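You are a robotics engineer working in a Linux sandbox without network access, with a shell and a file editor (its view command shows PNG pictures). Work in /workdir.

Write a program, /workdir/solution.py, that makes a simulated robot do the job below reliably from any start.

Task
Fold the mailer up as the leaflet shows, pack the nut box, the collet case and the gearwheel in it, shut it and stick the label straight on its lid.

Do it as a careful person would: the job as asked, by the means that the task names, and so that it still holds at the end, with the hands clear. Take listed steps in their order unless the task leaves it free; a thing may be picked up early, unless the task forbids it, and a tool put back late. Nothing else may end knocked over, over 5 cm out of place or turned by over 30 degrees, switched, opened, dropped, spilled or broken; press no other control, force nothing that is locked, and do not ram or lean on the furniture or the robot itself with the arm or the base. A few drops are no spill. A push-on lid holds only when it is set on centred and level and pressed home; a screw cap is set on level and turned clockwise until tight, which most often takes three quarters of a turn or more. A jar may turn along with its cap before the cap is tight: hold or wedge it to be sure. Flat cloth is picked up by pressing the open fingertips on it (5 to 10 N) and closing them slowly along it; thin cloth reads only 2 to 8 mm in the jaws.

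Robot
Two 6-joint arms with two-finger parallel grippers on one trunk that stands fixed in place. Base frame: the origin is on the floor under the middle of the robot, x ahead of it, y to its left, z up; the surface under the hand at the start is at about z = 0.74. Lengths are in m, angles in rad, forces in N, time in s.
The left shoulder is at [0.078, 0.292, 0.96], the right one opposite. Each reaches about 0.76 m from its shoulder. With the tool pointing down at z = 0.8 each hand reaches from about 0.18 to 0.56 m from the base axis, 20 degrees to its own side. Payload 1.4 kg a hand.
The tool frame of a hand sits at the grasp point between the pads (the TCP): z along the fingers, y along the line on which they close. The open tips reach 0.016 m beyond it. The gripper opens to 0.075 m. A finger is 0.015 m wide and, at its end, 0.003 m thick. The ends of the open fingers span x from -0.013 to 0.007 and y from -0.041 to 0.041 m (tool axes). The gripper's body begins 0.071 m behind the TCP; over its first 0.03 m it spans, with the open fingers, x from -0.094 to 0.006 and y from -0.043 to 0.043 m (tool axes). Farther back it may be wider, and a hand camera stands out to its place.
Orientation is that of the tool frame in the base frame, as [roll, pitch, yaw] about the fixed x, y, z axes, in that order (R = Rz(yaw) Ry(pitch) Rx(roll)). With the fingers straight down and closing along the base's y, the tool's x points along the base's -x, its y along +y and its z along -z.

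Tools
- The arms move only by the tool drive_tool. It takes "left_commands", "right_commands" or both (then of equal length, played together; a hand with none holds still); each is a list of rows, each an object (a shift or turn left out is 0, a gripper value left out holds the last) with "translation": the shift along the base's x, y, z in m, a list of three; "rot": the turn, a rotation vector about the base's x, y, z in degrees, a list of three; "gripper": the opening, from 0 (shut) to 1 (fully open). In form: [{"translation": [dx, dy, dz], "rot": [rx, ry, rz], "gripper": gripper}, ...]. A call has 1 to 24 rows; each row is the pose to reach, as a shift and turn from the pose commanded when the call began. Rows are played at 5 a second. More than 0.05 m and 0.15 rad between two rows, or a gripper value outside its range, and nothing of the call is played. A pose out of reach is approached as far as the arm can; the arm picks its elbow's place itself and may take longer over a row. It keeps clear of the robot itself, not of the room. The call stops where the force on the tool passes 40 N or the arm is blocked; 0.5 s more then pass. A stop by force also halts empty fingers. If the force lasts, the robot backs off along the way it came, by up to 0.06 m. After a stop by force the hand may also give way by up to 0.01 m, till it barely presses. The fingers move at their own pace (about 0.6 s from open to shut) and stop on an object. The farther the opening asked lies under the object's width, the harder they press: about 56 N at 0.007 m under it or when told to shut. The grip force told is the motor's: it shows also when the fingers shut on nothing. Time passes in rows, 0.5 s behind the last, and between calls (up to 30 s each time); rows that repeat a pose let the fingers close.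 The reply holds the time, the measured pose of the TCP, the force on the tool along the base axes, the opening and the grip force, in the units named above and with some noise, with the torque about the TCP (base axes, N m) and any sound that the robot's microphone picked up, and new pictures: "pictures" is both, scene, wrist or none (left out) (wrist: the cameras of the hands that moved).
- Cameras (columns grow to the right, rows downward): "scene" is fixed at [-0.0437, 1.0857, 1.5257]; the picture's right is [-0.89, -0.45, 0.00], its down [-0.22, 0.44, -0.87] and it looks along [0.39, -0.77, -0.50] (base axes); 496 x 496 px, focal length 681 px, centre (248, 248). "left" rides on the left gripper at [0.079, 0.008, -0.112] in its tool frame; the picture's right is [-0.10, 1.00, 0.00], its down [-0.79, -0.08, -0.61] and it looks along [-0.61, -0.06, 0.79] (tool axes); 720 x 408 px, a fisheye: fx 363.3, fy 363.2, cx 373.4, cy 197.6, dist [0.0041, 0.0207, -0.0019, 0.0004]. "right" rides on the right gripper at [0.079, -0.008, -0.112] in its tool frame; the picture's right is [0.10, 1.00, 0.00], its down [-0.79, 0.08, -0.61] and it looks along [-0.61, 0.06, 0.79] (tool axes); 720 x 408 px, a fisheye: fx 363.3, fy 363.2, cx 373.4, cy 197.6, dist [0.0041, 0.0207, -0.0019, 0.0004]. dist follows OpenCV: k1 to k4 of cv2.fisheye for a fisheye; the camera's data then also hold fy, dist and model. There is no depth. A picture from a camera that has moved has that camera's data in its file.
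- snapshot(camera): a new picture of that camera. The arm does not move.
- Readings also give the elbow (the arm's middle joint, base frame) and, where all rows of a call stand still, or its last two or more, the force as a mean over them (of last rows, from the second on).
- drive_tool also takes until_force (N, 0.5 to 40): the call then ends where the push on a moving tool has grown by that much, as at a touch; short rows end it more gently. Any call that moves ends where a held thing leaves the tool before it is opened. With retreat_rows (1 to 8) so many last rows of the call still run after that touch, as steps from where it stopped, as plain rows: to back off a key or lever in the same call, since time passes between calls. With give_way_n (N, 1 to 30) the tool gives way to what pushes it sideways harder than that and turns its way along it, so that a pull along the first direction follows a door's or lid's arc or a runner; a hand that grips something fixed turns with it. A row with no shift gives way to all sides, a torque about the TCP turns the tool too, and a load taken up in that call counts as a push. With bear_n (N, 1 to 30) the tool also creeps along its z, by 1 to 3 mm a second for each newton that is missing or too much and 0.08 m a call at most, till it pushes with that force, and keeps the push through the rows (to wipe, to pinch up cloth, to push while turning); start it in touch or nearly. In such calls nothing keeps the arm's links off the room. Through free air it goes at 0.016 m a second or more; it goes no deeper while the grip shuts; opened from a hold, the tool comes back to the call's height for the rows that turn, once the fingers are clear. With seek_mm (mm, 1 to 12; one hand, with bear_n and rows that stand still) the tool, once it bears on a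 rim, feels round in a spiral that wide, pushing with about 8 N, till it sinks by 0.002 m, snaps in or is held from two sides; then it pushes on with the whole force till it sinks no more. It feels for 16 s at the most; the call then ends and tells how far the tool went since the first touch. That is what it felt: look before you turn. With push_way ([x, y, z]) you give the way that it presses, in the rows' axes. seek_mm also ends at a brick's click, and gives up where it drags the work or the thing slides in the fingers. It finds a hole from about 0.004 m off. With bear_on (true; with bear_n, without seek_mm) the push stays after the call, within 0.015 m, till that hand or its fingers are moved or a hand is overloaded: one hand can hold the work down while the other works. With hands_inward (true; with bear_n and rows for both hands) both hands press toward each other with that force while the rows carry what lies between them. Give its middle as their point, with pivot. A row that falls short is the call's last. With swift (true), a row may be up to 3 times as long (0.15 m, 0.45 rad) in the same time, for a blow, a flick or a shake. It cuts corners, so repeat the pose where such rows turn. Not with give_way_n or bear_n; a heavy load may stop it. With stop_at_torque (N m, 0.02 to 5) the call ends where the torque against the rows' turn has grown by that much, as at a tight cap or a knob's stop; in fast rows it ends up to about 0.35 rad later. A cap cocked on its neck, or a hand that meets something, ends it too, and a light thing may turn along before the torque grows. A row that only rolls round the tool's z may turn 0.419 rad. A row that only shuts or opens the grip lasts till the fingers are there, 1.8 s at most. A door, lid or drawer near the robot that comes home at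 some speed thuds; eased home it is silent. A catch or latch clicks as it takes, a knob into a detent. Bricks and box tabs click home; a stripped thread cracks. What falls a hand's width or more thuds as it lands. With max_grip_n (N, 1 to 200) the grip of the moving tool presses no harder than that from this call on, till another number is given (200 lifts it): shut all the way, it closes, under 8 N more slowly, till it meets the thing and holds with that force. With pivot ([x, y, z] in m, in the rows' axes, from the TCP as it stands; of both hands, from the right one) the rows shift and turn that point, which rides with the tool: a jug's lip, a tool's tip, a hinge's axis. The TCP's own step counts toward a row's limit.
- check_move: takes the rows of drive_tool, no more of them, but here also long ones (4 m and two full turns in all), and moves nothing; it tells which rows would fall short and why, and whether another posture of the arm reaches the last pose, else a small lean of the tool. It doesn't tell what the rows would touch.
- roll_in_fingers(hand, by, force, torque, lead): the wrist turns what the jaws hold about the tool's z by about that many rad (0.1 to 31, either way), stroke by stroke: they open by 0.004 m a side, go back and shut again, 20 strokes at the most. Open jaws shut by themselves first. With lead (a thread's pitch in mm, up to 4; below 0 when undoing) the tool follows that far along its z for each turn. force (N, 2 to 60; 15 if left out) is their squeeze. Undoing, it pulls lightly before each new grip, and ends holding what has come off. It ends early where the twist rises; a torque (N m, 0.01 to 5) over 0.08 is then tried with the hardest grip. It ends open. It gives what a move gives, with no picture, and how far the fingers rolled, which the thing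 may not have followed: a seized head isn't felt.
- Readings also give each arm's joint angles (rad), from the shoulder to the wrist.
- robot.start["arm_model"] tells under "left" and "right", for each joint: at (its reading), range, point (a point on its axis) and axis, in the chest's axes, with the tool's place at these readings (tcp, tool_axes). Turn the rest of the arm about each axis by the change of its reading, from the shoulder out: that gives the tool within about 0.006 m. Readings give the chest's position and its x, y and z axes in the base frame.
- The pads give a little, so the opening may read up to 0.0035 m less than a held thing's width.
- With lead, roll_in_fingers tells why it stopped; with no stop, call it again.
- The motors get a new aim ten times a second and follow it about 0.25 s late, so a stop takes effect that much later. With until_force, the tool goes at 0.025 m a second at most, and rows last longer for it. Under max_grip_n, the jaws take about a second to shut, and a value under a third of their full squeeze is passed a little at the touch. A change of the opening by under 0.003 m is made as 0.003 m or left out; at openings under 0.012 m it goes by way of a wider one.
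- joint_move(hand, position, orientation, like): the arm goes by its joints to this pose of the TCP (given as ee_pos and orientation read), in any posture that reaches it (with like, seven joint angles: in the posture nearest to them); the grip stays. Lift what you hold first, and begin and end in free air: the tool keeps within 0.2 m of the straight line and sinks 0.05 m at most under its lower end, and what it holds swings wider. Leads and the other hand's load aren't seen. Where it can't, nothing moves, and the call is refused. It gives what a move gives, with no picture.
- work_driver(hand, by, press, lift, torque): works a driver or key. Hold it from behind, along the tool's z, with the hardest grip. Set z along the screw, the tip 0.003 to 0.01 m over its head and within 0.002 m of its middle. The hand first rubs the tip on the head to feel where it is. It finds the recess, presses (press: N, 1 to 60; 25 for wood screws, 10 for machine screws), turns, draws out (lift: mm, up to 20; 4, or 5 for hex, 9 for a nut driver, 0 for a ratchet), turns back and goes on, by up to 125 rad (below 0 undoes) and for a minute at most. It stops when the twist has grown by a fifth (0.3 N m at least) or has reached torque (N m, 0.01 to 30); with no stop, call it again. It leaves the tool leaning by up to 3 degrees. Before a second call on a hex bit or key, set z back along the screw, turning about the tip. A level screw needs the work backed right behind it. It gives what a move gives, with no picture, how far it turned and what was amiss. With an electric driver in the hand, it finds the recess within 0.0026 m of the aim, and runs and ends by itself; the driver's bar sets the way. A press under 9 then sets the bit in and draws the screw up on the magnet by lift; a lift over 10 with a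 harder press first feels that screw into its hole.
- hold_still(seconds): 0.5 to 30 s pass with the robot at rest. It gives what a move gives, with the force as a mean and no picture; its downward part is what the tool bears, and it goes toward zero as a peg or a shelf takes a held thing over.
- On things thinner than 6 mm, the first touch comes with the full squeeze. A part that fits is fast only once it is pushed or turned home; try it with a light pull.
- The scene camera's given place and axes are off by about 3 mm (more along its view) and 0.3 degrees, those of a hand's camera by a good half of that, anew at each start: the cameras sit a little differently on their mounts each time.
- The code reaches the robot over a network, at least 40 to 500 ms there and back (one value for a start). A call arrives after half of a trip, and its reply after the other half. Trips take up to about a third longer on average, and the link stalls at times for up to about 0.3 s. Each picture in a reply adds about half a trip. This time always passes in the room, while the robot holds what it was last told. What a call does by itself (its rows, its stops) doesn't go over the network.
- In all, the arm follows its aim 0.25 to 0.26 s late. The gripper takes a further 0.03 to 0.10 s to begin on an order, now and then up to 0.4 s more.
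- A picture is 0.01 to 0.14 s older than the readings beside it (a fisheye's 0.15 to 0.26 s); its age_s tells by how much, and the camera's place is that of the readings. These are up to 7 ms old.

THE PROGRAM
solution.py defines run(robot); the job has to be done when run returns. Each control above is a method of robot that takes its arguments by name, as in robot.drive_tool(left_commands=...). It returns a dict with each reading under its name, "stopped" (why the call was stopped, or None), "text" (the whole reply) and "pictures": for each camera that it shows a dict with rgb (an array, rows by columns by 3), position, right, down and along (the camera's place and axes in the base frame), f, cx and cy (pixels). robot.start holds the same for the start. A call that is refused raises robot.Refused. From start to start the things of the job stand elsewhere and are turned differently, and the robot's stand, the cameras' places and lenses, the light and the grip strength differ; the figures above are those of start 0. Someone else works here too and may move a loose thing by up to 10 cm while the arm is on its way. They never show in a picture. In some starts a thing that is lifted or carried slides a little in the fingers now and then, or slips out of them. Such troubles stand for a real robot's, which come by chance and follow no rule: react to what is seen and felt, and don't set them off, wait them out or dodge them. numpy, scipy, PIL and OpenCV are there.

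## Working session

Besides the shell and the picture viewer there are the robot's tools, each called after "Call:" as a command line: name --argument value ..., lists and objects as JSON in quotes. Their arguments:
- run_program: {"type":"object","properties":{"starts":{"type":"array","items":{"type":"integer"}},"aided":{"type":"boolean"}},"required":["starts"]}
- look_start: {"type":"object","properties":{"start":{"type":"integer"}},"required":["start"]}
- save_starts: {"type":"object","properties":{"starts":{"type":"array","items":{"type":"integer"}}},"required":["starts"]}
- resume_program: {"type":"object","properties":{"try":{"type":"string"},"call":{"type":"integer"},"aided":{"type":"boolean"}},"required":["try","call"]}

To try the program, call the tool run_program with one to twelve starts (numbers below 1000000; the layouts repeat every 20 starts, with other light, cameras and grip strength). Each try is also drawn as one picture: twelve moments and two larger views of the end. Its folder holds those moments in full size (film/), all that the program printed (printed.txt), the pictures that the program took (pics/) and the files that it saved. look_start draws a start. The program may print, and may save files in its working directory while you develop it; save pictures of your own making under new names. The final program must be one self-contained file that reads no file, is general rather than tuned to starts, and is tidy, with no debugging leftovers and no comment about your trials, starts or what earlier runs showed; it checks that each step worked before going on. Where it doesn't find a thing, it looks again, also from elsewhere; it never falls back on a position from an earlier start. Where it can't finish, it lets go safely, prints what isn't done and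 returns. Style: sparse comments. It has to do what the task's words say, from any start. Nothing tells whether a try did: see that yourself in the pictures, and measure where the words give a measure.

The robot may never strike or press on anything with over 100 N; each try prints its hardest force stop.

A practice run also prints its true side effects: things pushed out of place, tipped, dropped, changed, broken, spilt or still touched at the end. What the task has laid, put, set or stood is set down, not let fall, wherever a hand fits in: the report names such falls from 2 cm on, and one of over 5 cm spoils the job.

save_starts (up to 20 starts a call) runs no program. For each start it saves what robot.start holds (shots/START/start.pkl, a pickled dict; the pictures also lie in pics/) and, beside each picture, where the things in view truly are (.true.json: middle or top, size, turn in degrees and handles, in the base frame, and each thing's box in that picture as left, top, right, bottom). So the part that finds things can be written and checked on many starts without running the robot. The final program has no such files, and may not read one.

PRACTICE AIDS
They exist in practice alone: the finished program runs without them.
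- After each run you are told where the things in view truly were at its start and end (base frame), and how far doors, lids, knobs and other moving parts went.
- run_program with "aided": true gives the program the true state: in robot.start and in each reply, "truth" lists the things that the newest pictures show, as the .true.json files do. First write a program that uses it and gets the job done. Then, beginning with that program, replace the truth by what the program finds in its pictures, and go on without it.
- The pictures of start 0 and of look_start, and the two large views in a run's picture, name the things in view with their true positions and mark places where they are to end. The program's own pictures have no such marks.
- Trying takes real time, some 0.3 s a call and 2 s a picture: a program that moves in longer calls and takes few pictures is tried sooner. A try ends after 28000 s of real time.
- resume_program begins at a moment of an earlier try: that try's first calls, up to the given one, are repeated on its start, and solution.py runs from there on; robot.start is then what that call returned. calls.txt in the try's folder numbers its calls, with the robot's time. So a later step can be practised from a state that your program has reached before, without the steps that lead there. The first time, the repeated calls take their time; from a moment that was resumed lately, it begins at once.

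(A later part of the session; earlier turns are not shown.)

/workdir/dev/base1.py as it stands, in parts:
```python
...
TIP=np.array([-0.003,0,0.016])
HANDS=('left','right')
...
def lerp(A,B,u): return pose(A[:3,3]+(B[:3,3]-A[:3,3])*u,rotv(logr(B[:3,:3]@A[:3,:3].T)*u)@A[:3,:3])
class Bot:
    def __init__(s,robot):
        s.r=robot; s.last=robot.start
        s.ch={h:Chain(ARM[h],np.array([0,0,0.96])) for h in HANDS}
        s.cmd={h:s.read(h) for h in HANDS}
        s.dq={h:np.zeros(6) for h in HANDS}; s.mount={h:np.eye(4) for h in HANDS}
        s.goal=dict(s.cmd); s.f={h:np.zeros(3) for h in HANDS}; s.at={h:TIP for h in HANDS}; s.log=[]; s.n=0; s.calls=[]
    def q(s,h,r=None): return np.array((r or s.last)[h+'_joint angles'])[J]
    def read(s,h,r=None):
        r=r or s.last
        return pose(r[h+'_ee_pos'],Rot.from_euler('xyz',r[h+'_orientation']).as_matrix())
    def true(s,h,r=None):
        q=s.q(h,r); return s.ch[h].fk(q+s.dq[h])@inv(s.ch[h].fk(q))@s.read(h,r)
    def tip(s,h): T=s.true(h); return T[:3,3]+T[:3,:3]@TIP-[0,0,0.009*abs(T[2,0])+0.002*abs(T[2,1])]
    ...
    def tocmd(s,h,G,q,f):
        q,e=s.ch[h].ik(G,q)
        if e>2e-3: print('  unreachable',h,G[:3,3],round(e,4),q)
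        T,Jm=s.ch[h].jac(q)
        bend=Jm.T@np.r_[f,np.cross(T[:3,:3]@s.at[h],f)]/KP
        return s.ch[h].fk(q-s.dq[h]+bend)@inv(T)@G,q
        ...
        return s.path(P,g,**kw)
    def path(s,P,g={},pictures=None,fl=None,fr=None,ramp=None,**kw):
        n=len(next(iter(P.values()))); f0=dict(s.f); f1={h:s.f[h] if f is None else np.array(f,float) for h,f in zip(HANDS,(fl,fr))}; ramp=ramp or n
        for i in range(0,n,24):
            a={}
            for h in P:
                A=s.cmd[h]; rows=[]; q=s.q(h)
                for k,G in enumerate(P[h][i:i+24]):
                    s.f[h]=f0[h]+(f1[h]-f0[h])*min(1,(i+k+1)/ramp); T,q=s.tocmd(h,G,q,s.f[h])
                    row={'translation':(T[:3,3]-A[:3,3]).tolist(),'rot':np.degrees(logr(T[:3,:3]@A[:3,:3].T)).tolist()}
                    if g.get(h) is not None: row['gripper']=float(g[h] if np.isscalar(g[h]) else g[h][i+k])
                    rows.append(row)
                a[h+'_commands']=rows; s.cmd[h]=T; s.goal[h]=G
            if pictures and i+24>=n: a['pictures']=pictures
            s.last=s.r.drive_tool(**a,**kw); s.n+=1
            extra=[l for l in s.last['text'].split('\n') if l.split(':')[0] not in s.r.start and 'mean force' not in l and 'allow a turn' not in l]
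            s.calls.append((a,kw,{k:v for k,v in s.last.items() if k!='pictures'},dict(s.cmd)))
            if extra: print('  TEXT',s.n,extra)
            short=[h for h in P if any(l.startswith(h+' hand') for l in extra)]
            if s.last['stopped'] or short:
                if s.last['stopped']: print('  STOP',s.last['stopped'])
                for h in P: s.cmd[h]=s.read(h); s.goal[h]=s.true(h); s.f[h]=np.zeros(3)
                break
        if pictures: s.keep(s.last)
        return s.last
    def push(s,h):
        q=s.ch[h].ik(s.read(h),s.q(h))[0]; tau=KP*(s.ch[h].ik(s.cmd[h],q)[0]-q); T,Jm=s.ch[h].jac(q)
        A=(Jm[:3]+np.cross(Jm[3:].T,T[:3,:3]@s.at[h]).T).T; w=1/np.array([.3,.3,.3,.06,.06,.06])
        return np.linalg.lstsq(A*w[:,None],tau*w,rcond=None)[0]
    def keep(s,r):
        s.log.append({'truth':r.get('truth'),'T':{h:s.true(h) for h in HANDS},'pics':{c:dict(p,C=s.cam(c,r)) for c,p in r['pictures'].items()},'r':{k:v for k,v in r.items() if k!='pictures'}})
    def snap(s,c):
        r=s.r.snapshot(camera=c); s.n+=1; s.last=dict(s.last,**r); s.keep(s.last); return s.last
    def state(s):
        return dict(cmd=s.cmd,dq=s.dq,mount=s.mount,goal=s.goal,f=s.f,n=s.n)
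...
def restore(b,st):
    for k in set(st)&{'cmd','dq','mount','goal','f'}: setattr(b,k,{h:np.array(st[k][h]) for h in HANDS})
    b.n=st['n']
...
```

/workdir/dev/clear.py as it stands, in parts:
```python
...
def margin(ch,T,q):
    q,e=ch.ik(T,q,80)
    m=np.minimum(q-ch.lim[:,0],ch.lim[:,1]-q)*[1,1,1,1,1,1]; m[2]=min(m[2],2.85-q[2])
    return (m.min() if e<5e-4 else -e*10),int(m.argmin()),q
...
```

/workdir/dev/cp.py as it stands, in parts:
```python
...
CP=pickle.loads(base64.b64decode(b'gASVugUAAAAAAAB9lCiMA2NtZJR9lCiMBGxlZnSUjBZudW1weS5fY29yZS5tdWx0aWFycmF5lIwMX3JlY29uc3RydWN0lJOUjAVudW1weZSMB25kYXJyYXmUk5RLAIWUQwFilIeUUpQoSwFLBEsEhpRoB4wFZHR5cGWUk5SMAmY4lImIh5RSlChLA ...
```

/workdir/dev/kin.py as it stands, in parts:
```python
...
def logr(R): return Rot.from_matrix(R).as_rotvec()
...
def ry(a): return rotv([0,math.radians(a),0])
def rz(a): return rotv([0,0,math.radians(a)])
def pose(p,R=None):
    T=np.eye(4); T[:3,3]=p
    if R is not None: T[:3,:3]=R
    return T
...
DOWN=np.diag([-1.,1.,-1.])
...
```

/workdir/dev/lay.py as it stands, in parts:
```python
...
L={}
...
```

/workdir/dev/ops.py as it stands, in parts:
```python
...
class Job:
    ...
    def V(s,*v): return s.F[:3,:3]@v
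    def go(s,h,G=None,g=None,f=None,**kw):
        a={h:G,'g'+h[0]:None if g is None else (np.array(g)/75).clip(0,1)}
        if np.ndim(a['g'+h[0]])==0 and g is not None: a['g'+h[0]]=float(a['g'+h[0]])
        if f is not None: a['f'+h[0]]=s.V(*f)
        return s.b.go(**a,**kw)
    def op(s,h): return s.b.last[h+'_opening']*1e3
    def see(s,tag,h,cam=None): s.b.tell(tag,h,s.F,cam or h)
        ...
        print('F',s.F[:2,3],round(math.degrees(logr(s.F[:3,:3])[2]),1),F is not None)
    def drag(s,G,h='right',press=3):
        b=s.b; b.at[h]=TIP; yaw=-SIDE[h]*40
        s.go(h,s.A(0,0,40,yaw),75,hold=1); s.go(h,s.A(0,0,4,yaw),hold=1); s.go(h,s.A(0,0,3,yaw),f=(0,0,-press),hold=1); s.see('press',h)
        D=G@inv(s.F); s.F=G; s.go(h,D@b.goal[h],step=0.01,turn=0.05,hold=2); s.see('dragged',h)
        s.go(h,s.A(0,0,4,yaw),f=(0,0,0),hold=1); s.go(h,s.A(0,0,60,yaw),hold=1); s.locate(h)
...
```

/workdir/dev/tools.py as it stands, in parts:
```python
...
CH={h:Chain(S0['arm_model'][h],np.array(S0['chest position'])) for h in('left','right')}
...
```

```bash
cd /workdir/dev; cat clear.py tools.py lay.py flat.py m.py pr mk e6.py e5.py; cat arm.py
```

```text
from scipy.spatial import ConvexHull
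import itertools
def _box(x,y,z): return np.array(list(itertools.product(x,y,z)),float)
def _cyl(c,r,z): return np.array([(c+r*math.cos(a),r*math.sin(a),k) for a in np.arange(8)*math.pi/4+math.pi/8 for k in z])
class Cvx:
    def __init__(s,name,V,step=0.007):
        s.name=name; s.V=np.array(V)/1e3; H=ConvexHull(s.V); s.E=np.unique(np.round(H.equations,6),axis=0); P=[]
        for t in H.simplices:
            a,b,c=s.V[t]; n=int(max(np.linalg.norm(a-b),np.linalg.norm(a-c),np.linalg.norm(b-c))/step)+1
            P+=[a+(b-a)*i/n+(c-a)*j/n for i in range(n+1) for j in range(n+1-i)]
        P=np.array(P); s.P=P[np.unique(np.round(P/step*1.5),axis=0,return_index=True)[1]]; s.P=np.r_[s.P,s.V]
    def d(s,P): return (P@s.E[:,:3].T+s.E[:,3]).max(1)
def _fing(sg):
    sec=lambda z,x,t:[(a,sg*b,z) for a in(x,4) for b in(0,t)]
    return [Cvx('tip',sec(16,-9,3)+sec(0,-22,6),0.004),Cvx('fing',sec(0,-22,6)+sec(-20,-42,10),0.005),Cvx('fing2',sec(-20,-42,10)+sec(-44,-75,17)),Cvx('root',_box((-97,5),(0,sg*29),(-62,-44)))]
FING={sg:_fing(sg) for sg in(1,-1)}
BODY=[Cvx('rail',_box((-94,8),(-44,44),(-84,-58))),Cvx('motor',np.r_[_cyl(-44,33,(-84,-175)),_box((-94,-75),(-15,15),(-84,-108))],0.01),Cvx('stalk',_box((-15,80),(-12,12),(-135,-118)),0.01),Cvx('cam',_box((66,100),(-22,22),(-136,-102))),Cvx('wrist',_box((-84,-4),(-45,45),(-275,-175)),0.015)]
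def pieces(T,op): return [(c,T@pose([0,sg*op/2,0])) for sg in(1,-1) for c in FING[sg]]+[(c,T) for c in BODY]
def cloud(pc): return np.concatenate([apply(T,c.P) for c,T in pc])
def dist(pc,P,skip=()):
    best=(9,None,0)
    for c,T in pc:
        if c.name in skip: continue
        d=c.d(apply(inv(T),P)); i=d.argmin()
        if d[i]<best[0]: best=(d[i],c.name,i)
    return best
def _grid(poly):
    g=np.array(list(itertools.product(np.arange(-0.3,0.3,0.006),repeat=2)),np.float32); pl=poly[:,:2].astype(np.float32)
    lo,hi=pl.min(0),pl.max(0); g=g[((g>=lo)&(g<=hi)).all(1)]
    g=[p for p in g if cv2.pointPolygonTest(pl,(float(p[0]),float(p[1])),False)>0]
    for a,b in zip(pl,np.roll(pl,1,0)): g+=list(np.linspace(a,b,int(np.linalg.norm(a-b)/0.004)+2))
    return np.c_[np.array(g),np.full(len(g),0.0015)]
GRID={k:_grid(v[3]) for k,v in PANELS.items()}
def envs(lx,ly):
    X,Y=lx*1e3,ly*1e3
    return [Cvx('table',_box((X-320,X+200),(-900,900),(700,740)),1),Cvx('slab',_box((-200,120),(-380,380),(835,895)),1),
      Cvx('label',_box((X-43,X+43),(Y-30,Y+30),(800,808)),1),Cvx('disp',_box((X+10,X+170),(Y-50,Y+50),(740,830)),1),
      Cvx('leaflet',[(X-25,Y+y,740) for y in(365,785)]+[(X+168,Y+y,z) for y in(365,785) for z in(740,1005)]+[(X+110,Y+y,1005) for y in(365,785)],1)]
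def margin(ch,T,q):
    q,e=ch.ik(T,q,80)
    m=np.minimum(q-ch.lim[:,0],ch.lim[:,1]-q)*[1,1,1,1,1,1]; m[2]=min(m[2],2.85-q[2])
    return (m.min() if e<5e-4 else -e*10),int(m.argmin()),q
def draw(items,name='a.png',c=(0.35,0,0.82),sc=1100,W=470):
    out=[]
    for ax in([[0,-1,0],[-1,0,0]],[[0,-1,0],[0,0,-1]],[[1,0,0],[0,0,-1]]):
        im=np.full((W,W,3),255,np.uint8); px=lambda P:np.int32((np.asarray(P)-c)@np.array(ax).T*sc+W/2)
        for P,col,hull in items:
            u=px(P); cv2.polylines(im,[cv2.convexHull(u) if hull else u],True,col,1,cv2.LINE_AA)
        out.append(im)
    return np.hstack(out)
def scene_items(F,folds,hands,env=[]):
    T=frames(F,folds); it=[(apply(T[k],v[3]),(190,120,30),0) for k,v in PANELS.items()]+[(c.V,(0,150,0),1) for c in env]
    for h,(G,op) in hands.items(): it+=[(apply(T,c.V),(200,0,0) if h=='left' else (0,0,200),1) for c,T in pieces(G,op)]
    return it
def report(F,folds,hands,env,skip=('tip',),Q={}):
    T=frames(F,folds); names=np.concatenate([[k]*len(g) for k,g in GRID.items()]); B=np.concatenate([apply(T[k],g) for k,g in GRID.items()])
    pc={h:pieces(*v) for h,v in hands.items()}; o={}
    for h in pc:
        d,n,i=dist(pc[h],B,skip); o[h[0]+'box']=(d*1e3-1.5,f'{n}-{names[i]}')
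        P=cloud([c for c in pc[h] if c[0].name not in('tip','fing')]); d,n,i=dist([(c,np.eye(4)) for c in env],P); o[h[0]+'env']=(d*1e3,n)
        m,j,q=margin(CH[h],hands[h][0],Q.get(h,CH[h].q0)); o[h[0]+'ik']=(math.degrees(m),f'j{j+1}')
    if len(pc)==2:
        d,n,i=dist(pc['left'],cloud(pc['right'])); o['hh']=(d*1e3,n)
    return o
def show(o): return ' '.join(f'{k} {v[0]:.0f}({v[1]})' for k,v in o.items())
import json,pickle,glob,sys
exec(open('/workdir/dev/kin.py').read()); exec(open('/workdir/dev/cam.py').read())
np.set_printoptions(suppress=True,precision=4,linewidth=200)
def load(f):
    p=json.load(open(f[:-4]+'.json')); p['rgb']=cv2.imread(f)[...,::-1].copy(); return p
def save(n,im): cv2.imwrite('/workdir/v/'+n,np.ascontiguousarray(im[...,::-1]))
S0=pickle.load(open('/workdir/shots/0/start.pkl','rb'))
CH={h:Chain(S0['arm_model'][h],np.array(S0['chest position'])) for h in('left','right')}
exec(open('/workdir/dev/box.py').read()); exec(open('/workdir/dev/clear.py').read())
TIP=np.array([-0.003,0,0.016])
def aim(tip,yaw=0,pitch=0,roll=0,spin=0,off=TIP):
    R=rz(yaw)@ry(-pitch)@rx(roll)@rz(spin)@DOWN
    return pose(np.asarray(tip,float)-R@off+[0,0,0.009*abs(R[2,0])+0.002*abs(R[2,1])],R)
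exec(open('/workdir/dev/tools.py').read())
exec(open('/workdir/dev/flat.py').read())
L={}
for s in range(20):
    d={}
    for f in glob.glob(f'/workdir/shots/{s}/pics/*.true.json'):
        j=json.load(open(f)); j=j if isinstance(j,list) else j.get('things',j)
        for t in j: d[t['name']]=t
    L[s]=d
if __name__=='__main__':
    print(L[9]['leaflet'],L[0]['label'],L[0]['gearwheel'])
    out=np.full((4*330,5*330,3),255,np.uint8)
    for s,d in L.items():
        im=out[s//5*330:s//5*330+330,s%5*330:s%5*330+330]
        px=lambda P:np.int32(np.c_[165-(np.array(P)[:,1]-0.05)*300,300-np.array(P)[:,0]*330])
        def box(t,c):
            R=rz(t['yaw'])[:2,:2]; z=t['size']; P=np.array([[1,1],[1,-1],[-1,-1],[-1,1]])*np.array(z[:2])/2@R.T+t['centre'][:2]; cv2.polylines(im,[px(P)],True,c,1)
        for k,c in(('nut box',(0,0,255)),('collet case',(255,0,0)),('gearwheel',(150,150,0)),('label',(0,0,0)),('leaflet',(0,150,0))):
            if k in d: box(d[k],c)
        if 'mailer' in d:
            m=d['mailer']; P=np.r_[HALF,HALF[::-1]*[1,-1]]@rz(m['yaw']+90)[:2,:2].T+m['centre'][:2]; cv2.polylines(im,[px(P)],True,(160,100,30),1)
        if 'label' in d:
            for x in(-0.32,0.13): cv2.polylines(im,[px([[d['label']['centre'][0]+x,0.6],[d['label']['centre'][0]+x,-0.5]])],False,(120,120,120),1)
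        for y in(0.3,-0.3): cv2.circle(im,px([[0.06,y]])[0],4,(0,0,0),-1)
        cv2.circle(im,px([[0.35,0]])[0],2,(255,0,255),-1)
        cv2.putText(im,str(s),(4,14),0,0.5,(0,0,0),1)
        print(s,*[f"{k[:6]} {np.round(d[k]['centre'][:2],2)} {d[k]['yaw']:.0f}" if k in d else '-' for k in('mailer','label','leaflet')])
    save('a.png',out)
HALF=np.array([(-116.5,10),(-116.5,80),(-114.5,80),(-112,105),(-99,128),(-57,128),(-53,128),(-53,148.3),(-49,148.3),(-46.5,218.1),(46.5,218.1),(49,148.3),(53,148.3),(53,128),(57,128),(99,128),(112,105),(114.5,80),(118.5,76),(121,83),(128,97),(141,113),(157,125),(165,128),(190,128),(209,72.5),(215.5,72.5),(215.5,68),(258,68),(266,65),(272,59),(275,50),(275,0)])*1e-3
def outline(step=0.005):
    P=[];N=[]
    for sg in(1,-1):
        for a,b in zip(HALF[:-1],HALF[1:]):
            L=np.linalg.norm(b-a)
            if L<0.011: continue
            t=(b-a)/L; n=np.array([-t[1],t[0]])
            for u in np.linspace(0.003,L-0.003,max(2,int(L/step))):
                P.append((a+t*u)*[1,sg]); N.append(n*[1,sg])
    return np.array(P),np.array(N)
def cardness(rgb):
    f=cv2.GaussianBlur(rgb.astype(np.float32),(0,0),0.7)
    return (f[...,0]-f[...,1])/(f.sum(-1)+30), f.sum(-1)/3
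def fit_flat(p,C,F,it=(40,25,15,10,6,4,3,3)):
    P,N=outline(); P3=np.c_[P,np.full(len(P),0.0005)]@F[:3,:3].T+F[:3,3]; N3=np.c_[N,0*N[:,0]]@F[:3,:3].T
    f=cv2.GaussianBlur(p['rgb'].astype(np.float32),(0,0),0.7); H,W=f.shape[:2]
    card=f[...,0]-f[...,1]; br=f.sum(-1)/3
    C=C.copy()
    for w in it:
        uv=project(p,P3,C); T3=np.cross([0,0,1],N3); t=project(p,P3+1e-3*T3,C)-uv; n=np.c_[t[:,1],-t[:,0]]; n/=np.linalg.norm(n,axis=1)[:,None]
        n*=np.sign(((project(p,P3+1e-3*N3,C)-uv)*n).sum(1))[:,None]
        s=np.arange(-w-3,w+3.1,0.5); Q=(uv[:,None]+s[None,:,None]*n[:,None]).astype(np.float32)
        v=cv2.remap(card,Q[...,0],Q[...,1],cv2.INTER_LINEAR); b=cv2.remap(br,Q[...,0],Q[...,1],cv2.INTER_LINEAR)
        g=v[:,:-4]-v[:,4:]; ss=s[2:-2]
        k=np.clip(g[:,4:-4].argmax(1)+4,5,len(ss)-6); i=np.arange(len(k))
        wg=np.maximum(np.stack([g[i,k+j] for j in range(-4,5)],1)-0.4*g[i,k][:,None],0)+1e-9
        d=ss[k]+0.5*(wg*np.arange(-4,5)).sum(1)/wg.sum(1)
        ok=(g[i,k]>15)&(v[i,k+6]<-15)&(v[i,k-2]>5)&(uv[:,0]>4)&(uv[:,0]<W-5)&(uv[:,1]>4)&(uv[:,1]<H-5)
        tg=uv+d[:,None]*n
        for _ in range(3):
            u0=project(p,P3,C); r=((tg-u0)*n).sum(1); Jm=[]
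            for j in range(6):
                e=np.zeros(6); e[j]=1e-5
                Jm.append(((project(p,P3,C@pose(e[:3],rotv(e[3:])))-u0)*n).sum(1)/1e-5)
            Jm=np.array(Jm).T; wt=ok/(1+(r/(0.25*w))**2)
            Hs=Jm.T@(Jm*wt[:,None])
            e=np.linalg.solve(Hs+np.diag([1e4*w]*3+[1e3*w]*3),Jm.T@(wt*r)); C=C@pose(e[:3],rotv(e[3:]))
    return C,r,ok,uv,Hs
import sys,cv2,numpy as np
# m.py out cols scale files...
out,cols,sc=sys.argv[1],int(sys.argv[2]),float(sys.argv[3])
ims=[]
for f in sys.argv[4:]:
    im=cv2.imread(f)
    if im is None: continue
    im=cv2.resize(im,None,fx=sc,fy=sc,interpolation=cv2.INTER_CUBIC if sc>1 else cv2.INTER_AREA)
    cv2.putText(im,f.split('/')[-1][:-4],(4,14),0,0.5,(0,255,255),1); ims.append(im)
H=max(i.shape[0] for i in ims);W=max(i.shape[1] for i in ims)
rows=(len(ims)+cols-1)//cols
o=np.zeros((rows*H,cols*W,3),np.uint8)
for k,i in enumerate(ims): o[k//cols*H:k//cols*H+i.shape[0],k%cols*W:k%cols*W+i.shape[1]]=i
cv2.imwrite(out,o)
#!/bin/bash
# short view of the newest run's print-out
d=$(ls -d /workdir/runs/*/ | tail -1); echo $d; sed 's/ rot \[[^]]*\]//; s/  */ /g; s/\[ /[/g' $d/printed.txt
#!/bin/bash
# mk [cp.pkl] files...
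cd /workdir/dev
if [[ $1 == *.pkl ]]; then python3 -c "
import pickle,base64;print('import pickle,base64\nCP=pickle.loads(base64.b64decode(%r))'%base64.b64encode(open('$1','rb').read()))" > cp.py; shift; else echo > cp.py; fi
cat kin.py cam.py flat.py arm.py box.py base1.py ops.py cp.py "$@" > ../solution.py; python3 -m py_compile ../solution.py
def run(robot):
    b=Bot(robot); restore(b,CP); j=Job(b,CP['F']); h='right'
    for press,roll,op,pitch in[(8,0,75,0),(16,0,75,0),(8,25,75,0),(8,0,0,30)]:
        R=rz(40)@ry(-pitch)@rx(roll)@DOWN; a=np.array([-0.003,0,0.016])
        if roll: a[1]=0.0375*np.sign((R@[0,1,0])[2]*-1)
        b.at[h]=a; A=lambda x,z:j.F@pose(np.array([x,0,z+4*bool(pitch)])/1e3-R@a,R)
        j.go(h,A(0,30),op,hold=1); j.go(h,A(0,4),hold=1); j.go(h,A(0,3),f=(0,0,-press),hold=2); j.see(f'press {press} {roll} {op} {pitch}',h)
        for f in(0.4,0.7,1.0):
            j.go(h,A(-8,3),f=(-f*press,0,-press),hold=5); j.see(f'pull {f}',h)
            if (inv(j.F)@np.r_[b.tip(h),1])[0]<(inv(j.F)@A(-14,3)@np.r_[TIP,1])[0]: break
        j.go(h,A(-8,3),f=(0,0,-press),hold=2); j.go(h,A(-8,30),f=(0,0,0),hold=1); j.locate(h)
def run(robot):
    b=Bot(robot); rng=np.random.default_rng(1); out=[]
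    b.go(left=aim([0.3,0.25,0.88],-30,10),right=aim([0.3,-0.25,0.88],30,10),gl=0,gr=0,hold=2)
    q={h:b.ch[h].ik(b.cmd[h],b.q(h))[0] for h in HANDS}; q0=dict(q)
    for k in range(70):
        P={}
        sc=[0.06,0.01,0.004,0.02][k%4]
        for h in HANDS:
            qn=q[h]+sc*rng.normal(size=6)*[1,1,1,2,2,2]-0.2*(q[h]-q0[h])*(k%4==0)
            P[h]=[b.ch[h].fk(q[h]+(qn-q[h])*u) for u in([.25,.5,.75,1,1] if k%8<4 else [.25,.5,.75,1])]; q[h]=qn
        b.path(P); out.append({h:(q[h],b.ch[h].ik(b.read(h),q[h])[0],b.last[h+'_wrist_force']) for h in HANDS})
    pickle.dump(out,open('fric.pkl','wb'))
ARM={'left': {'at': [0.41068, 0.06301, 0.0, 1.5865, 1.49226, 1.56853, 0.41225], 'range': [[-2.58309, 3.01942], [-1.53589, 2.05949], [0.0, 0.0], [0.03491, 3.05433], [-1.53589, 1.53589], [0.03491, 3.10669], [-2.05949, 2.05949]], 'point': [[0.06, 0.3, -0.0409], [0.0783, 0.292, 0.0], [0.0783, 0.292, 0.0], [0.0936, 0.2854, 0.2635], [0.3218, 0.186, 0.304], [0.358, 0.1702, 0.23], [0.3218, 0.1859, 0.1947]], 'axis': [[0.0, 0.0, -1.0], [0.3992, 0.9169, 0.0], [0.0, 0.0, 0.0], [0.3992, 0.9169, 0.0], [0.3992, 0.9169, 0.0], [0.9169, -0.3992, -0.0002], [0.0011, 0.002, 1.0]], 'slides': [False, False, False, False, False, False, False], 'tcp': [0.2776, 0.1856, 0.0638], 'tool_axes': [[-1.0, -0.0016, 0.0011], [-0.0016, 1.0, -0.002], [-0.0011, -0.002, -1.0]]}, 'right': {'at': [0.58381, 0.34767, 0.0, 1.4762, 1.31772, 1.56556, 0.58207], 'range': [[-2.58309, 3.01942], [-1.53589, 2.05949], [0.0, 0.0], [0.03491, 3.05433], [-1.53589, 1.53589], [0.03491, 3.10669], [-2.05949, 2.05949]], 'point': [[0.06, -0.3, -0.0409], [0.0767, -0.289, 0.0], [0.0767, -0.289, 0.0], [0.1517, -0.2394, 0.2482], [0.3622, -0.1004, 0.245], [0.3951, -0.0786, 0.171], [0.3621, -0.1002, 0.1357]], 'axis': [[0.0, 0.0, 1.0], [-0.5512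, 0.8344, 0.0], [0.0, 0.0, 0.0], [-0.5512, 0.8344, 0.0], [-0.5512, 0.8344, 0.0], [-0.8344, -0.5512, -0.0001], [-0.0028, 0.0044, -1.0]], 'slides': [False, False, False, False, False, False, False], 'tcp': [0.3177, -0.0997, 0.0048], 'tool_axes': [[-1.0, -0.0017, 0.0028], [-0.0017, 1.0, 0.0044], [-0.0028, 0.0044, -1.0]]}}
```

View /workdir/start0/pics/000_scene.png

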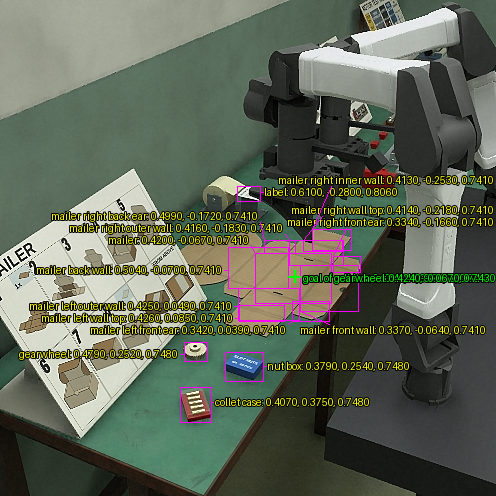

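```bash
cd /workdir; ls v runs | head -80; python3 dev/lay.py | tail -20
```

```text
runs:
002_start0
003_start0
003_start9
004_start9
005_start9
006_start9
007_start9
008_start4
008_start9
009_start9
010_start9
011_start9
012_start9
013_start9
014_start9
015_start9
016_start9
017_start9
018_start9
019_start9
020_start9
021_start9

v:
a.png
b.png
scenes0.png
scenes1.png
0 mailer [ 0.42 -0.07] -92 label [ 0.61 -0.28] -90 -
1 mailer [ 0.35 -0.12] -98 label [ 0.51 -0.33] -90 -
2 mailer [ 0.3 -0.2] -60 label [ 0.46 -0.38] -90 -
3 mailer [ 0.41 -0.06] -88 label [ 0.51 -0.28] -90 leafle [0.58 0.3 ] -89
4 mailer [ 0.38 -0.14] -94 label [ 0.51 -0.33] -90 -
5 mailer [0.34 0.04] -88 label [ 0.46 -0.18] -90 leafle [0.53 0.4 ] -90
6 mailer [ 0.45 -0.02] -99 label [ 0.61 -0.28] -90 -
7 mailer [ 0.36 -0.04] -87 label [ 0.46 -0.23] -90 leafle [0.53 0.36] -90
8 mailer [ 0.38 -0.14] -81 label [ 0.51 -0.33] -90 leafle [0.58 0.26] -90
9 mailer [ 0.38 -0.09] -84 label [ 0.56 -0.28] -90 leafle [0.63 0.29] -91
10 mailer [0.28 0.02] -116 label [ 0.46 -0.23] -90 -
11 mailer [ 0.41 -0.1 ] -97 label [ 0.56 -0.33] -90 -
12 mailer [0.33 0.02] -110 label [ 0.51 -0.18] -90 -
13 mailer [ 0.37 -0.18] -73 label [ 0.56 -0.38] -90 -
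14 mailer [ 0.4  -0.09] -108 label [ 0.61 -0.28] -90 -
15 mailer [ 0.33 -0.13] -81 label [ 0.51 -0.33] -90 -
16 mailer [ 0.44 -0.06] -111 label [ 0.61 -0.28] -90 -
17 mailer [ 0.29 -0.08] -90 label [ 0.46 -0.33] -90 -
18 mailer [ 0.31 -0.13] -70 label [ 0.51 -0.33] -90 -
19 mailer [ 0.41 -0.12] -93 label [ 0.56 -0.33] -90 -
```

View /workdir/v/a.png

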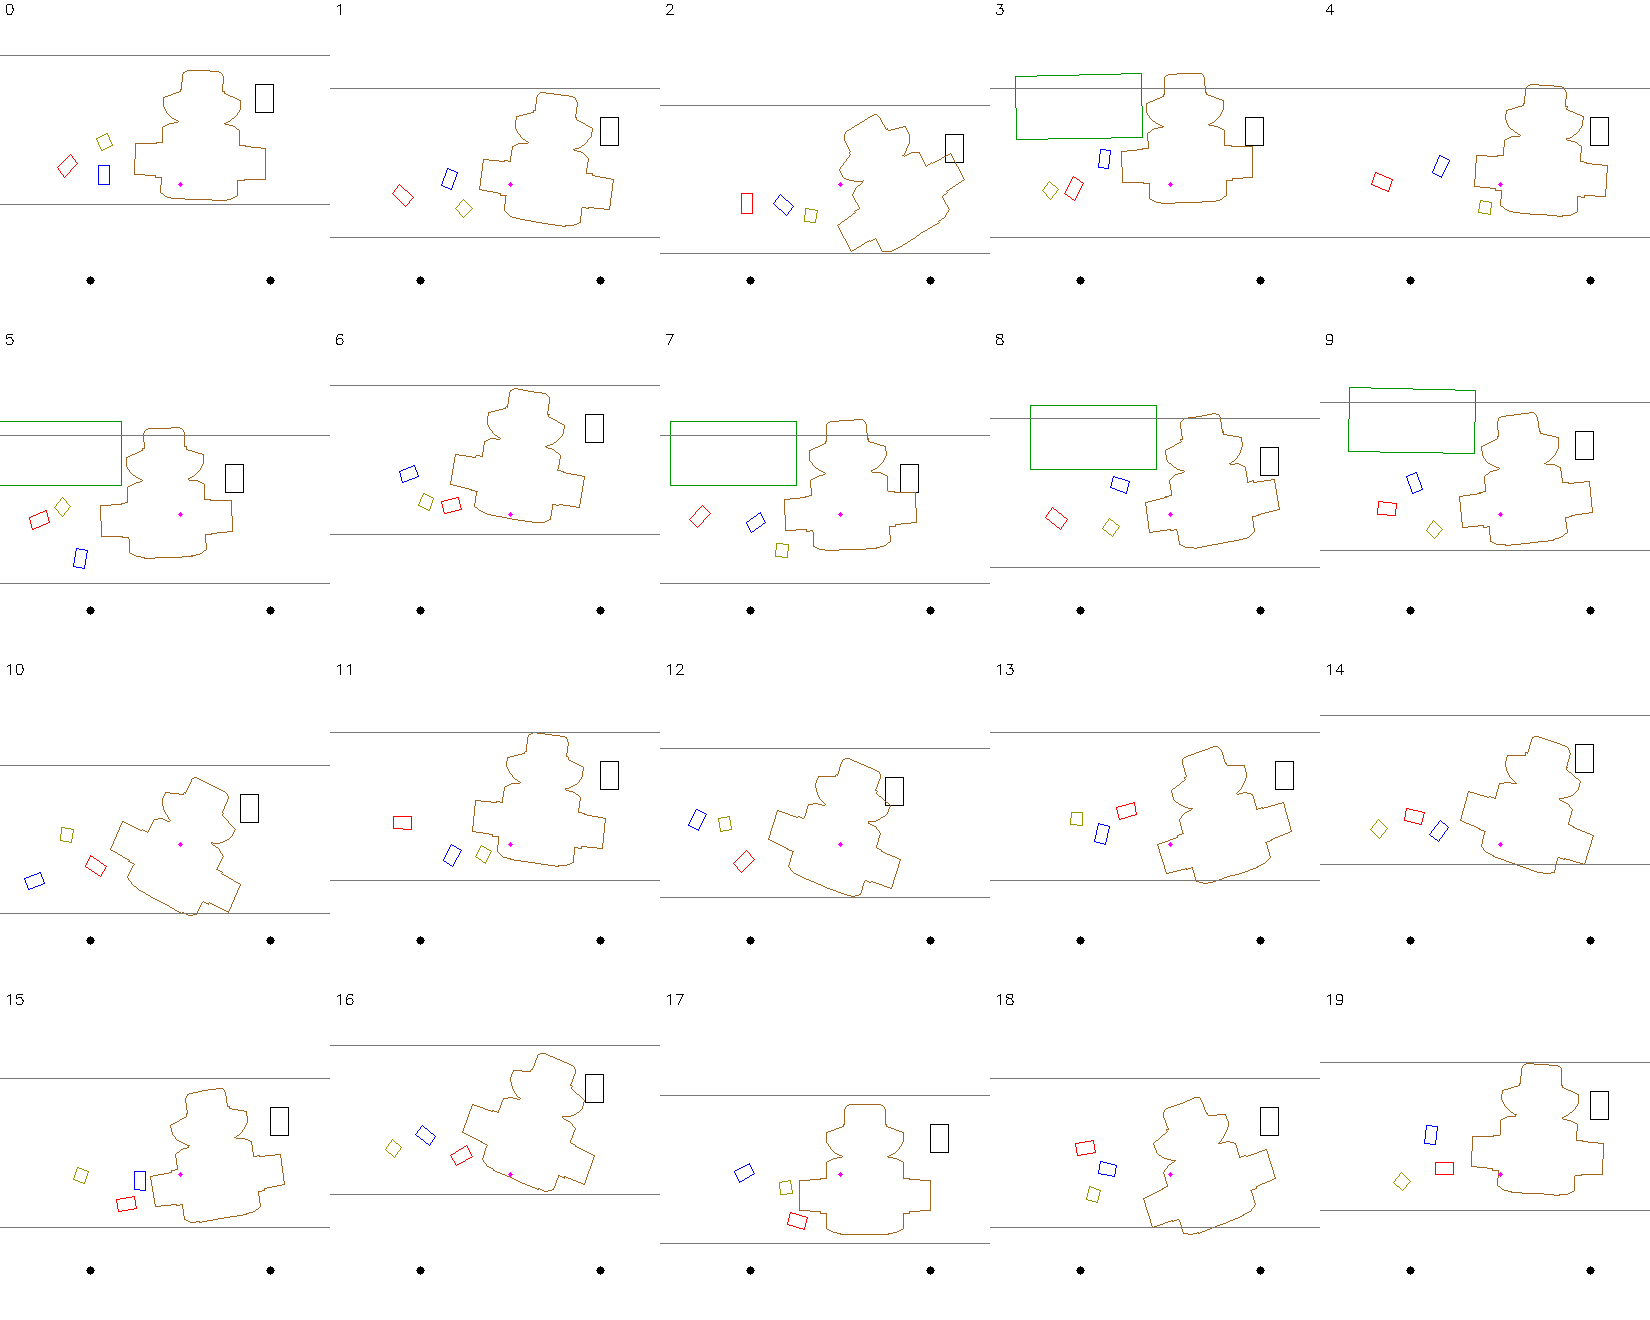

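```bash
cd /workdir/dev; cat > an5.py <<'E'
__name__='x'
exec(open('/workdir/dev/lay.py').read())
def lift(F,h,a,az,sg,tilt,op=60,lean=0):
    # a: crease point, az: direction from crease to the free edge
    R=rz(az)@ry(-tilt)@rz(sg*90)@ry(lean)@DOWN
    ydir=(rz(az).T@R[:,1])[0]
    A=np.array([-0.003,-np.sign(ydir)*op/2e3,0.016])
    return F@pose(np.r_[a,3]/1e3-R@A,R)
def top(F,h,a,az,sg,lean=0):
    q=CH[h].q0; t0=-9
    for t in range(-3,60,3):
        m,j,q=margin(CH[h],lift(F,h,a,az,sg,t,lean=lean),q)
        if m<0.09: break
        t0=t
    return t0
for s,d in L.items():
    m=d['mailer']; F=pose(m['centre'][:2]+[0.74],rz(m['yaw']+90))
    o=f"{s} {np.round(m['centre'][:2],2)} {m['yaw']+90:.0f} "
    for n,h,a,az in(('front','right',(-52,-65),180),('front','right',(-52,-20),180),('front','left',(-52,20),180),('front','left',(-52,65),180),('wing','right',(175,-72),-90),('ear','right',(54,-95),0),('inR','right',(0,-155),-90),('inL','left',(0,155),90)):
        o+=f' {n}{h[0]} '+','.join(str(top(F,h,a,az,sg)) for sg in(1,-1))
    print(o)
E
python3 an5.py
```

```text
0 [ 0.42 -0.07] -2  frontr -9,36 frontr -9,33 frontl 15,-9 frontl 24,-9 wingr -9,-9 earr 57,57 inRr 54,-9 inLl -9,30
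1 [ 0.35 -0.12] -8  frontr -9,51 frontr -9,48 frontl 18,-9 frontl 24,-9 wingr 24,-9 earr 57,42 inRr 57,-9 inLl -9,30
2 [ 0.3 -0.2] 30  frontr 54,-9 frontr 54,-9 frontl -9,-9 frontl -9,-9 wingr 57,-9 earr 39,57 inRr 57,-9 inLl 27,27
3 [ 0.41 -0.06] 2  frontr -9,33 frontr -9,33 frontl 21,-9 frontl 27,-9 wingr -9,-9 earr 57,57 inRr 54,-9 inLl -9,33
4 [ 0.38 -0.14] -4  frontr 48,45 frontr -9,42 frontl 9,-9 frontl 18,-9 wingr 9,-9 earr 57,54 inRr 57,-9 inLl -9,24
5 [0.34 0.04] 2  frontr -9,39 frontr -9,33 frontl 42,-9 frontl 45,-9 wingr -9,-9 earr 57,-9 inRr 45,-9 inLl -9,57
6 [ 0.45 -0.02] -9  frontr -9,30 frontr -9,24 frontl 18,-9 frontl 21,-9 wingr -9,-9 earr 57,-9 inRr 39,-9 inLl -9,33
7 [ 0.36 -0.04] 3  frontr -9,39 frontr -9,36 frontl 33,-9 frontl 36,-9 wingr -9,-9 earr 57,57 inRr 57,-9 inLl -9,42
8 [ 0.38 -0.14] 9  frontr 42,42 frontr 42,42 frontl 3,-9 frontl 21,-9 wingr -9,-9 earr 57,57 inRr 57,-9 inLl -9,27
9 [ 0.38 -0.09] 6  frontr 42,39 frontr -9,36 frontl 21,-9 frontl 30,-9 wingr -9,-9 earr 57,57 inRr 57,-9 inLl -9,33
10 [0.28 0.02] -26  frontr -9,57 frontr -9,57 frontl 42,45 frontl 42,45 wingr 30,-9 earr 57,-9 inRr 51,51 inLl -9,57
11 [ 0.41 -0.1 ] -7  frontr -9,39 frontr -9,36 frontl 12,-9 frontl 18,-9 wingr -9,-9 earr 57,57 inRr 57,-9 inLl -9,27
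12 [0.33 0.02] -20  frontr -9,54 frontr -9,48 frontl 36,39 frontl 39,39 wingr 18,-9 earr 57,-9 inRr 45,-9 inLl -9,57
13 [ 0.37 -0.18] 17  frontr 42,45 frontr 45,45 frontl -9,-9 frontl 3,-9 wingr -9,-9 earr 57,57 inRr 57,-9 inLl 24,21
14 [ 0.4  -0.09] -18  frontr -9,45 frontr -9,42 frontl 15,-9 frontl 21,-9 wingr 9,-9 earr 57,-9 inRr 51,-9 inLl -9,30
15 [ 0.33 -0.13] 9  frontr 48,48 frontr 48,45 frontl 21,-9 frontl 33,-9 wingr 27,-9 earr 54,48 inRr 57,-9 inLl -9,33
16 [ 0.44 -0.06] -21  frontr -9,39 frontr -9,33 frontl 15,18 frontl 18,21 wingr -9,-9 earr 57,-9 inRr 42,-9 inLl -9,15
17 [ 0.29 -0.08] 0  frontr -9,54 frontr -9,54 frontl 36,-9 frontl 42,-9 wingr 36,-9 earr 51,33 inRr 57,-9 inLl -9,42
18 [ 0.31 -0.13] 20  frontr 51,51 frontr 51,48 frontl 33,-9 frontl 51,-9 wingr 42,-9 earr 45,48 inRr 57,-9 inLl 36,33
19 [ 0.41 -0.12] -3  frontr 42,39 frontr -9,36 frontl 6,-9 frontl 15,-9 wingr -9,-9 earr 57,57 inRr 57,-9 inLl -9,21
```

```bash
cd /workdir/dev; python3 - <<'E'
s=open('ops.py').read()
s=s[:s.index('    def drag(')]
s+='''    def lift(s,h,a,az,sg,length,top,back=6,gap=6,press=20):
        b=s.b
        def P(xa,za,tilt,op,w=1):
            R=rz(az)@ry(-tilt)@rz(sg*90)@DOWN; t=np.array([-0.003,-np.sign((rz(az).T@R[:,1])[0])*op/2e3,0.016]); b.at[h]=t*[1,w,1]
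            return s.F@pose((np.r_[a,za]+rz(az)@[xa,0,0])/1e3-R@t,R)
        o=min(75,length+back+gap)
        s.go(h,P(-back,40,-3,o),o,hold=2); s.go(h,P(-back,8,-3,o),hold=1)
        s.go(h,P(-back,3,-3,o,0),f=(0,0,-3),hold=1)
        s.go(h,P(-back+1,3,-3,o,0.6),f=(0,0,-press),hold=3,ramp=3); s.see('press',h)
        s.go(h,g=0,hold=5,max_grip_n=6); s.see('sq',h); o=s.op(h)
        for t0,t1 in((-3,top/2),(top/2,top)):
            s.go(h,[P(1,3,t,o) for t in np.linspace(t0,t1,8)],hold=2,turn=0.07); s.see('tilt',h)
        s.go(h,g=o+10,hold=1); s.see('open',h)
        s.go(h,P(-4,3,top,o+10),f=(0,0,0),hold=1)
        s.go(h,b.goal[h]@pose([0,0,-0.07]),hold=1); s.see('off',h)
'''
open('ops.py','w').write(s)
E
cat > e6.py <<'E'
def run(robot):
    b=Bot(robot); restore(b,CP); j=Job(b,CP['F']); h='right'
    print({h:b.tip(h) for h in HANDS})
    j.lift(h,(53.7,-97),0,1,60,50,back=5,gap=5)
    j.go(h,j.A(0,-230,60,60,35),hold=2); j.see('look',h); b.snap('scene')
E
./mk ../runs/006_start9/cp_cal.pkl e6.py
```

```text
(no output)
```

Call:
resume_program --try "006_start9" --call 12 --aided true

```text
start 9: the program crashed; ended at 51 s after 14 calls; force stops 0; side effects: spares box right side is still touched; picture: runs/022_start9/film.png
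truly, at the start (base frame, m): mailer middle [0.38, -0.086, 0.741], turned -84.0 degrees; nut box middle [0.446, 0.284, 0.748], turned 22.0 degrees; mailer inside top [0.384, -0.085, 0.743], turned -84.0 degrees; collet case middle [0.367, 0.377, 0.748], turned -94.0 degrees; gearwheel middle [0.304, 0.219, 0.748], turned -131.0 degrees; label middle [0.56, -0.28, 0.806], turned -90.0 degrees; mailer left inner wall middle [0.36, 0.1, 0.741], turned to -0.0 degrees (shut 90.0, open 0.0); mailer front wall middle [0.296, -0.095, 0.741], turned to 0.0 degrees (shut 90.0, open 0.0); mailer left wall top middle [0.364, 0.065, 0.741], turned to -0.0 degrees (shut 90.0, open 0.0); mailer left front ear middle [0.287, 0.007, 0.741], turned to -0.0 degrees (shut 90.0, open 0.0); mailer left outer wall middle [0.367, 0.03, 0.741], turned to -0.0 degrees (shut 90.0, open 0.0); mailer right front ear middle [0.308, -0.197, 0.741], turned to -0.0 degrees (shut 90.0, open 0.0); mailer left back ear middle [0.451, 0.025, 0.741], turned to 0.0 degrees (shut 90.0, open 0.0); mailer right outer wall middle [0.392, -0.201, 0.741], turned to -0.0 degrees (shut 90.0, open 0.0); mailer back wall middle [0.463, -0.077, 0.741], turned to -0.0 degrees (shut 90.0, open 0.0); leaflet middle [0.634, 0.293, 0.873], turned -91.0 degrees
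truly, at the end (base frame, m): mailer middle [0.38, -0.086, 0.742], turned -84.0 degrees; nut box middle [0.446, 0.284, 0.748], turned 22.0 degrees; mailer inside top [0.384, -0.085, 0.743], turned -84.0 degrees; collet case middle [0.367, 0.377, 0.748], turned -94.0 degrees; gearwheel middle [0.304, 0.219, 0.748], turned -131.0 degrees; label middle [0.56, -0.28, 0.806], turned -90.0 degrees; mailer right back ear middle [0.472, -0.179, 0.749], turned to -0.1 degrees (shut 90.0, open 0.0); mailer right outer wall middle [0.392, -0.201, 0.742], turned to -0.0 degrees (shut 90.0, open 0.0); mailer right wall top middle [0.396, -0.237, 0.742], turned to 0.2 degrees (shut 90.0, open 0.0); mailer right lid wing middle [0.552, -0.164, 0.769], turned to 0.0 degrees (shut 90.0, open 0.0); mailer back wall middle [0.463, -0.077, 0.75], turned to 14.5 degrees (shut 90.0, open 0.0); mailer right inner wall middle [0.4, -0.271, 0.742], turned to 0.0 degrees (shut 90.0, open 0.0); mailer lid middle [0.542, -0.068, 0.769], turned to -0.6 degrees (shut 90.0, open 0.0); mailer right front ear middle [0.309, -0.197, 0.742], turned to 0.1 degrees (shut 90.0, open 0.0); mailer front wall middle [0.297, -0.095, 0.742], turned to -0.0 degrees (shut 90.0, open 0.0); mailer tuck flap middle [0.618, -0.06, 0.788], turned to 0.0 degrees (shut 90.0, open 0.0)
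truly, parts that move: mailer left inner wall turns from 90 (shut) to 0 (open) degrees: -0 at the start, -0 to -0 on the way, -0 at the end; mailer front wall turns from 90 (shut) to 0 (open) degrees: 0 at the start, 0 to 0 on the way, -0 at the end; mailer left wall top turns from 90 (shut) to 0 (open) degrees: -0 at the start, -0 to -0 on the way, -0 at the end; mailer left front ear turns from 90 (shut) to 0 (open) degrees: -0 at the start, -0 to -0 on the way, -0 at the end; mailer left outer wall turns from 90 (shut) to 0 (open) degrees: -0 at the start, -0 to -0 on the way, -0 at the end; mailer right front ear turns from 90 (shut) to 0 (open) degrees: -0 at the start, -0 to 0.1 on the way, 0.1 at the end; mailer left back ear turns from 90 (shut) to 0 (open) degrees: 0 at the start, 0 to 0 on the way, 0 at the end; mailer right outer wall turns from 90 (shut) to 0 (open) degrees: -0 at the start, -0 to -0 on the way, -0 at the end
{'left': array([0.2674, 0.3772, 0.9498]), 'right': array([ 0.3489, -0.2418,  0.8972])}
press n=17 tip [ 82.3 -97.2  -4.4] lag [2.3 0.2 5.5] F [ -0.1   0.8 -18. ] op 69.5 g 0.1 rot [ 0.1  0.2 -0.6] | M [0.38, -0.086, 0.741] -84.0 0
sq n=19 tip [ 83.6 -97.2  -4.7] lag [1.2 0.2 5.8] F [ -0.3   0.9 -17.7] op 60.9 g 5.5 rot [ 0.2 -0.3 -0.6] | M [0.38, -0.086, 0.742] -84.0 0
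tilt n=21 tip [ 78.1 -96.1   8.9] lag [ 3.8 -0.7  6. ] F [ -0.3   0.5 -18.2] op 57.8 g 7.1 rot [ 0.7  1.4 -0.3] | M [0.38, -0.086, 0.742] -84.0 0 | rbe 8 | bw 24
tilt n=23 tip [ 67.7 -97.1  16. ] lag [6.2 0.2 8.3] F [  1.   0. -19.] op 57.5 g 5.4 rot [ 0.6  2.5 -0.1] | M [0.38, -0.086, 0.742] -84.0 0 | rbe 8 | bw 48
open n=25 tip [ 70.9 -97.   20.5] lag [3.1 0.1 4. ] F [  1.3   0.2 -20. ] op 68.9 g 0.0 rot [0.  1.5 0.3] | M [0.38, -0.086, 0.742] -84.0 0 | bw 14 | l -1
Traceback (most recent call last):
  File "solution.py", line 301, in run
    j.lift(h,(53.7,-97),0,1,60,50,back=5,gap=5)
    ~~~~~~^^^^^^^^^^^^^^^^^^^^^^^^^^^^^^^^^^^^^
  File "solution.py", line 294, in lift
    s.go(h,P(-4,3,top,o+10),f=(0,0,0),hold=1)
    ~~~~^^^^^^^^^^^^^^^^^^^^^^^^^^^^^^^^^^^^^
  File "solution.py", line 274, in go
    return s.b.go(**a,**kw)
           ~~~~~~^^^^^^^^^^
  File "solution.py", line 186, in go
    return s.path(P,g,**kw)
           ~~~~~~^^^^^^^^^^
  File "solution.py", line 200, in path
    s.last=s.r.drive_tool(**a,**kw); s.n+=1
           ~~~~~~~~~~~~~~^^^^^^^^^^
Refused: row 1 steps farther than a row can; nothing moved
```

```bash
cd /workdir/dev; python3 - <<'E'
s=open('base1.py').read()
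a=s.index('    def path('); b=s.index('    def push(')
s=s[:a]+'''    def path(s,P,g={},pictures=None,fl=None,fr=None,ramp=None,**kw):
        n=len(next(iter(P.values()))); f0=dict(s.f); f1={h:s.f[h] if f is None else np.array(f,float) for h,f in zip(HANDS,(fl,fr))}; ramp=ramp or n
        rows=[]; q={h:s.q(h) for h in P}; prev=dict(s.cmd)
        for k in range(n):
            T={}
            for h in P:
                s.f[h]=f1[h][min(k,len(f1[h])-1)] if f1[h].ndim==2 else f0[h]+(f1[h]-f0[h])*min(1,(k+1)/ramp)
                T[h],q[h]=s.tocmd(h,P[h][k],q[h],s.f[h]); s.goal[h]=P[h][k]
            m=max(steps(prev[h],T[h],0.045,0.14) for h in P)
            rows+=[{h:(lerp(prev[h],T[h],i/m),None if g.get(h) is None else float(g[h] if np.isscalar(g[h]) else g[h][min(k,len(g[h])-1)])) for h in P} for i in range(1,m+1)]; prev=T
        for i in range(0,len(rows),24):
            a={}
            for h in P:
                A=s.cmd[h]; a[h+'_commands']=[]
                for r in rows[i:i+24]:
                    T,o=r[h]; row={'translation':(T[:3,3]-A[:3,3]).tolist(),'rot':np.degrees(logr(T[:3,:3]@A[:3,:3].T)).tolist()}
                    if o is not None: row['gripper']=o
                    a[h+'_commands'].append(row)
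                s.cmd[h]=T
            if pictures and i+24>=len(rows): a['pictures']=pictures
            s.last=s.r.drive_tool(**a,**kw); s.n+=1
            extra=[l for l in s.last['text'].split('\\n') if l.split(':')[0] not in s.r.start and 'mean force' not in l and 'allow a turn' not in l]
            s.calls.append((a,kw,{k:v for k,v in s.last.items() if k!='pictures'},dict(s.cmd)))
            if extra: print('  TEXT',s.n,extra)
            short=[h for h in P if any(l.startswith(h+' hand') for l in extra)]
            if s.last['stopped'] or short:
                if s.last['stopped']: print('  STOP',s.last['stopped'])
                for h in P: s.cmd[h]=s.read(h); s.goal[h]=s.true(h); s.f[h]=np.zeros(3)
                break
        if pictures: s.keep(s.last)
        return s.last
'''+s[b:]
s=s.replace("class Bot:","def steps(A,B,step,turn): return max(1,math.ceil(max(np.linalg.norm(B[:3,3]-A[:3,3])/step,np.linalg.norm(logr(B[:3,:3]@A[:3,:3].T))/turn)-1e-6))\nclass Bot:")
open('base1.py','w').write(s)
s=open('ops.py').read()
s=s.replace("a['f'+h[0]]=s.V(*f)","a['f'+h[0]]=np.array(f,float)@s.F[:3,:3].T")
s+='''    def press(s,h,x,y,az,pitch,force=20,spin=0):
        s.b.at[h]=TIP
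        s.go(h,[s.A(x,y,90,az,pitch,0,spin),s.A(x,y,10,az,pitch,0,spin)],0,hold=1,max_grip_n=30)
        s.go(h,s.A(x,y,3,az,pitch,0,spin),f=(0,0,-force),hold=3,ramp=4); s.see('hold',h)
    def release(s,h,up=0.09):
        b=s.b; s.go(h,f=(0,0,0),G=b.goal[h],hold=2); s.go(h,pose([0,0,up])@b.goal[h],hold=1)
    def P(s,h,p,R,t):
        s.b.at[h]=np.array(t)/1e3; return s.F@pose((np.array(p,float)-R@t)/1e3,R)
'''
open('ops.py','w').write(s)
E
cat > e6.py <<'E'
def run(robot):
    b=Bot(robot); restore(b,CP); j=Job(b,CP['F']); h='right'
    j.press('left',15,45,-90,45)
    R=ry(-4)@rz(90)@ry(-20)@DOWN; t=np.array([-9,37.5*np.sign(-R[0,1]),16])
    def W(a,r,dz=0): return j.P(h,(-51.5-r*math.cos(math.radians(a)),-40,1.5+r*math.sin(math.radians(a))+dz),R,t)
    j.go(h,[W(0,72,50),W(0,72,5)],75,hold=1); j.go(h,W(0,72,-1.5),f=(0,0,-2),hold=2); j.see('touch',h)
    j.go(h,W(0,65,-1.5),f=(6,0,-1),hold=3,ramp=3); j.see('edge',h)
    for A in([4,8,12,16,20],[25,30,35,40,45]):
        j.go(h,[W(a,65,-1.5) for a in A],f=[(5*math.cos(math.radians(a)),0,-4*math.sin(math.radians(a))) for a in A],hold=1); j.see('carry',h)
    j.go(h,[W(55,55),W(65,45),W(80,45)],f=(0,0,0),hold=1); j.see('80',h)
    for A in([95,110,125],[135,140],[145],[150],[155]):
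        j.go(h,[W(a,45,0) for a in A],hold=2); j.see(str(A[-1]),h)
    j.go(h,[W(a,50) for a in(130,100,70)]+[W(70,110)],hold=2); j.see('rest',h); b.snap('scene')
    j.release('left'); j.see('rest','left')
E
./mk ../runs/006_start9/cp_cal.pkl e6.py
```

```text
(no output)
```

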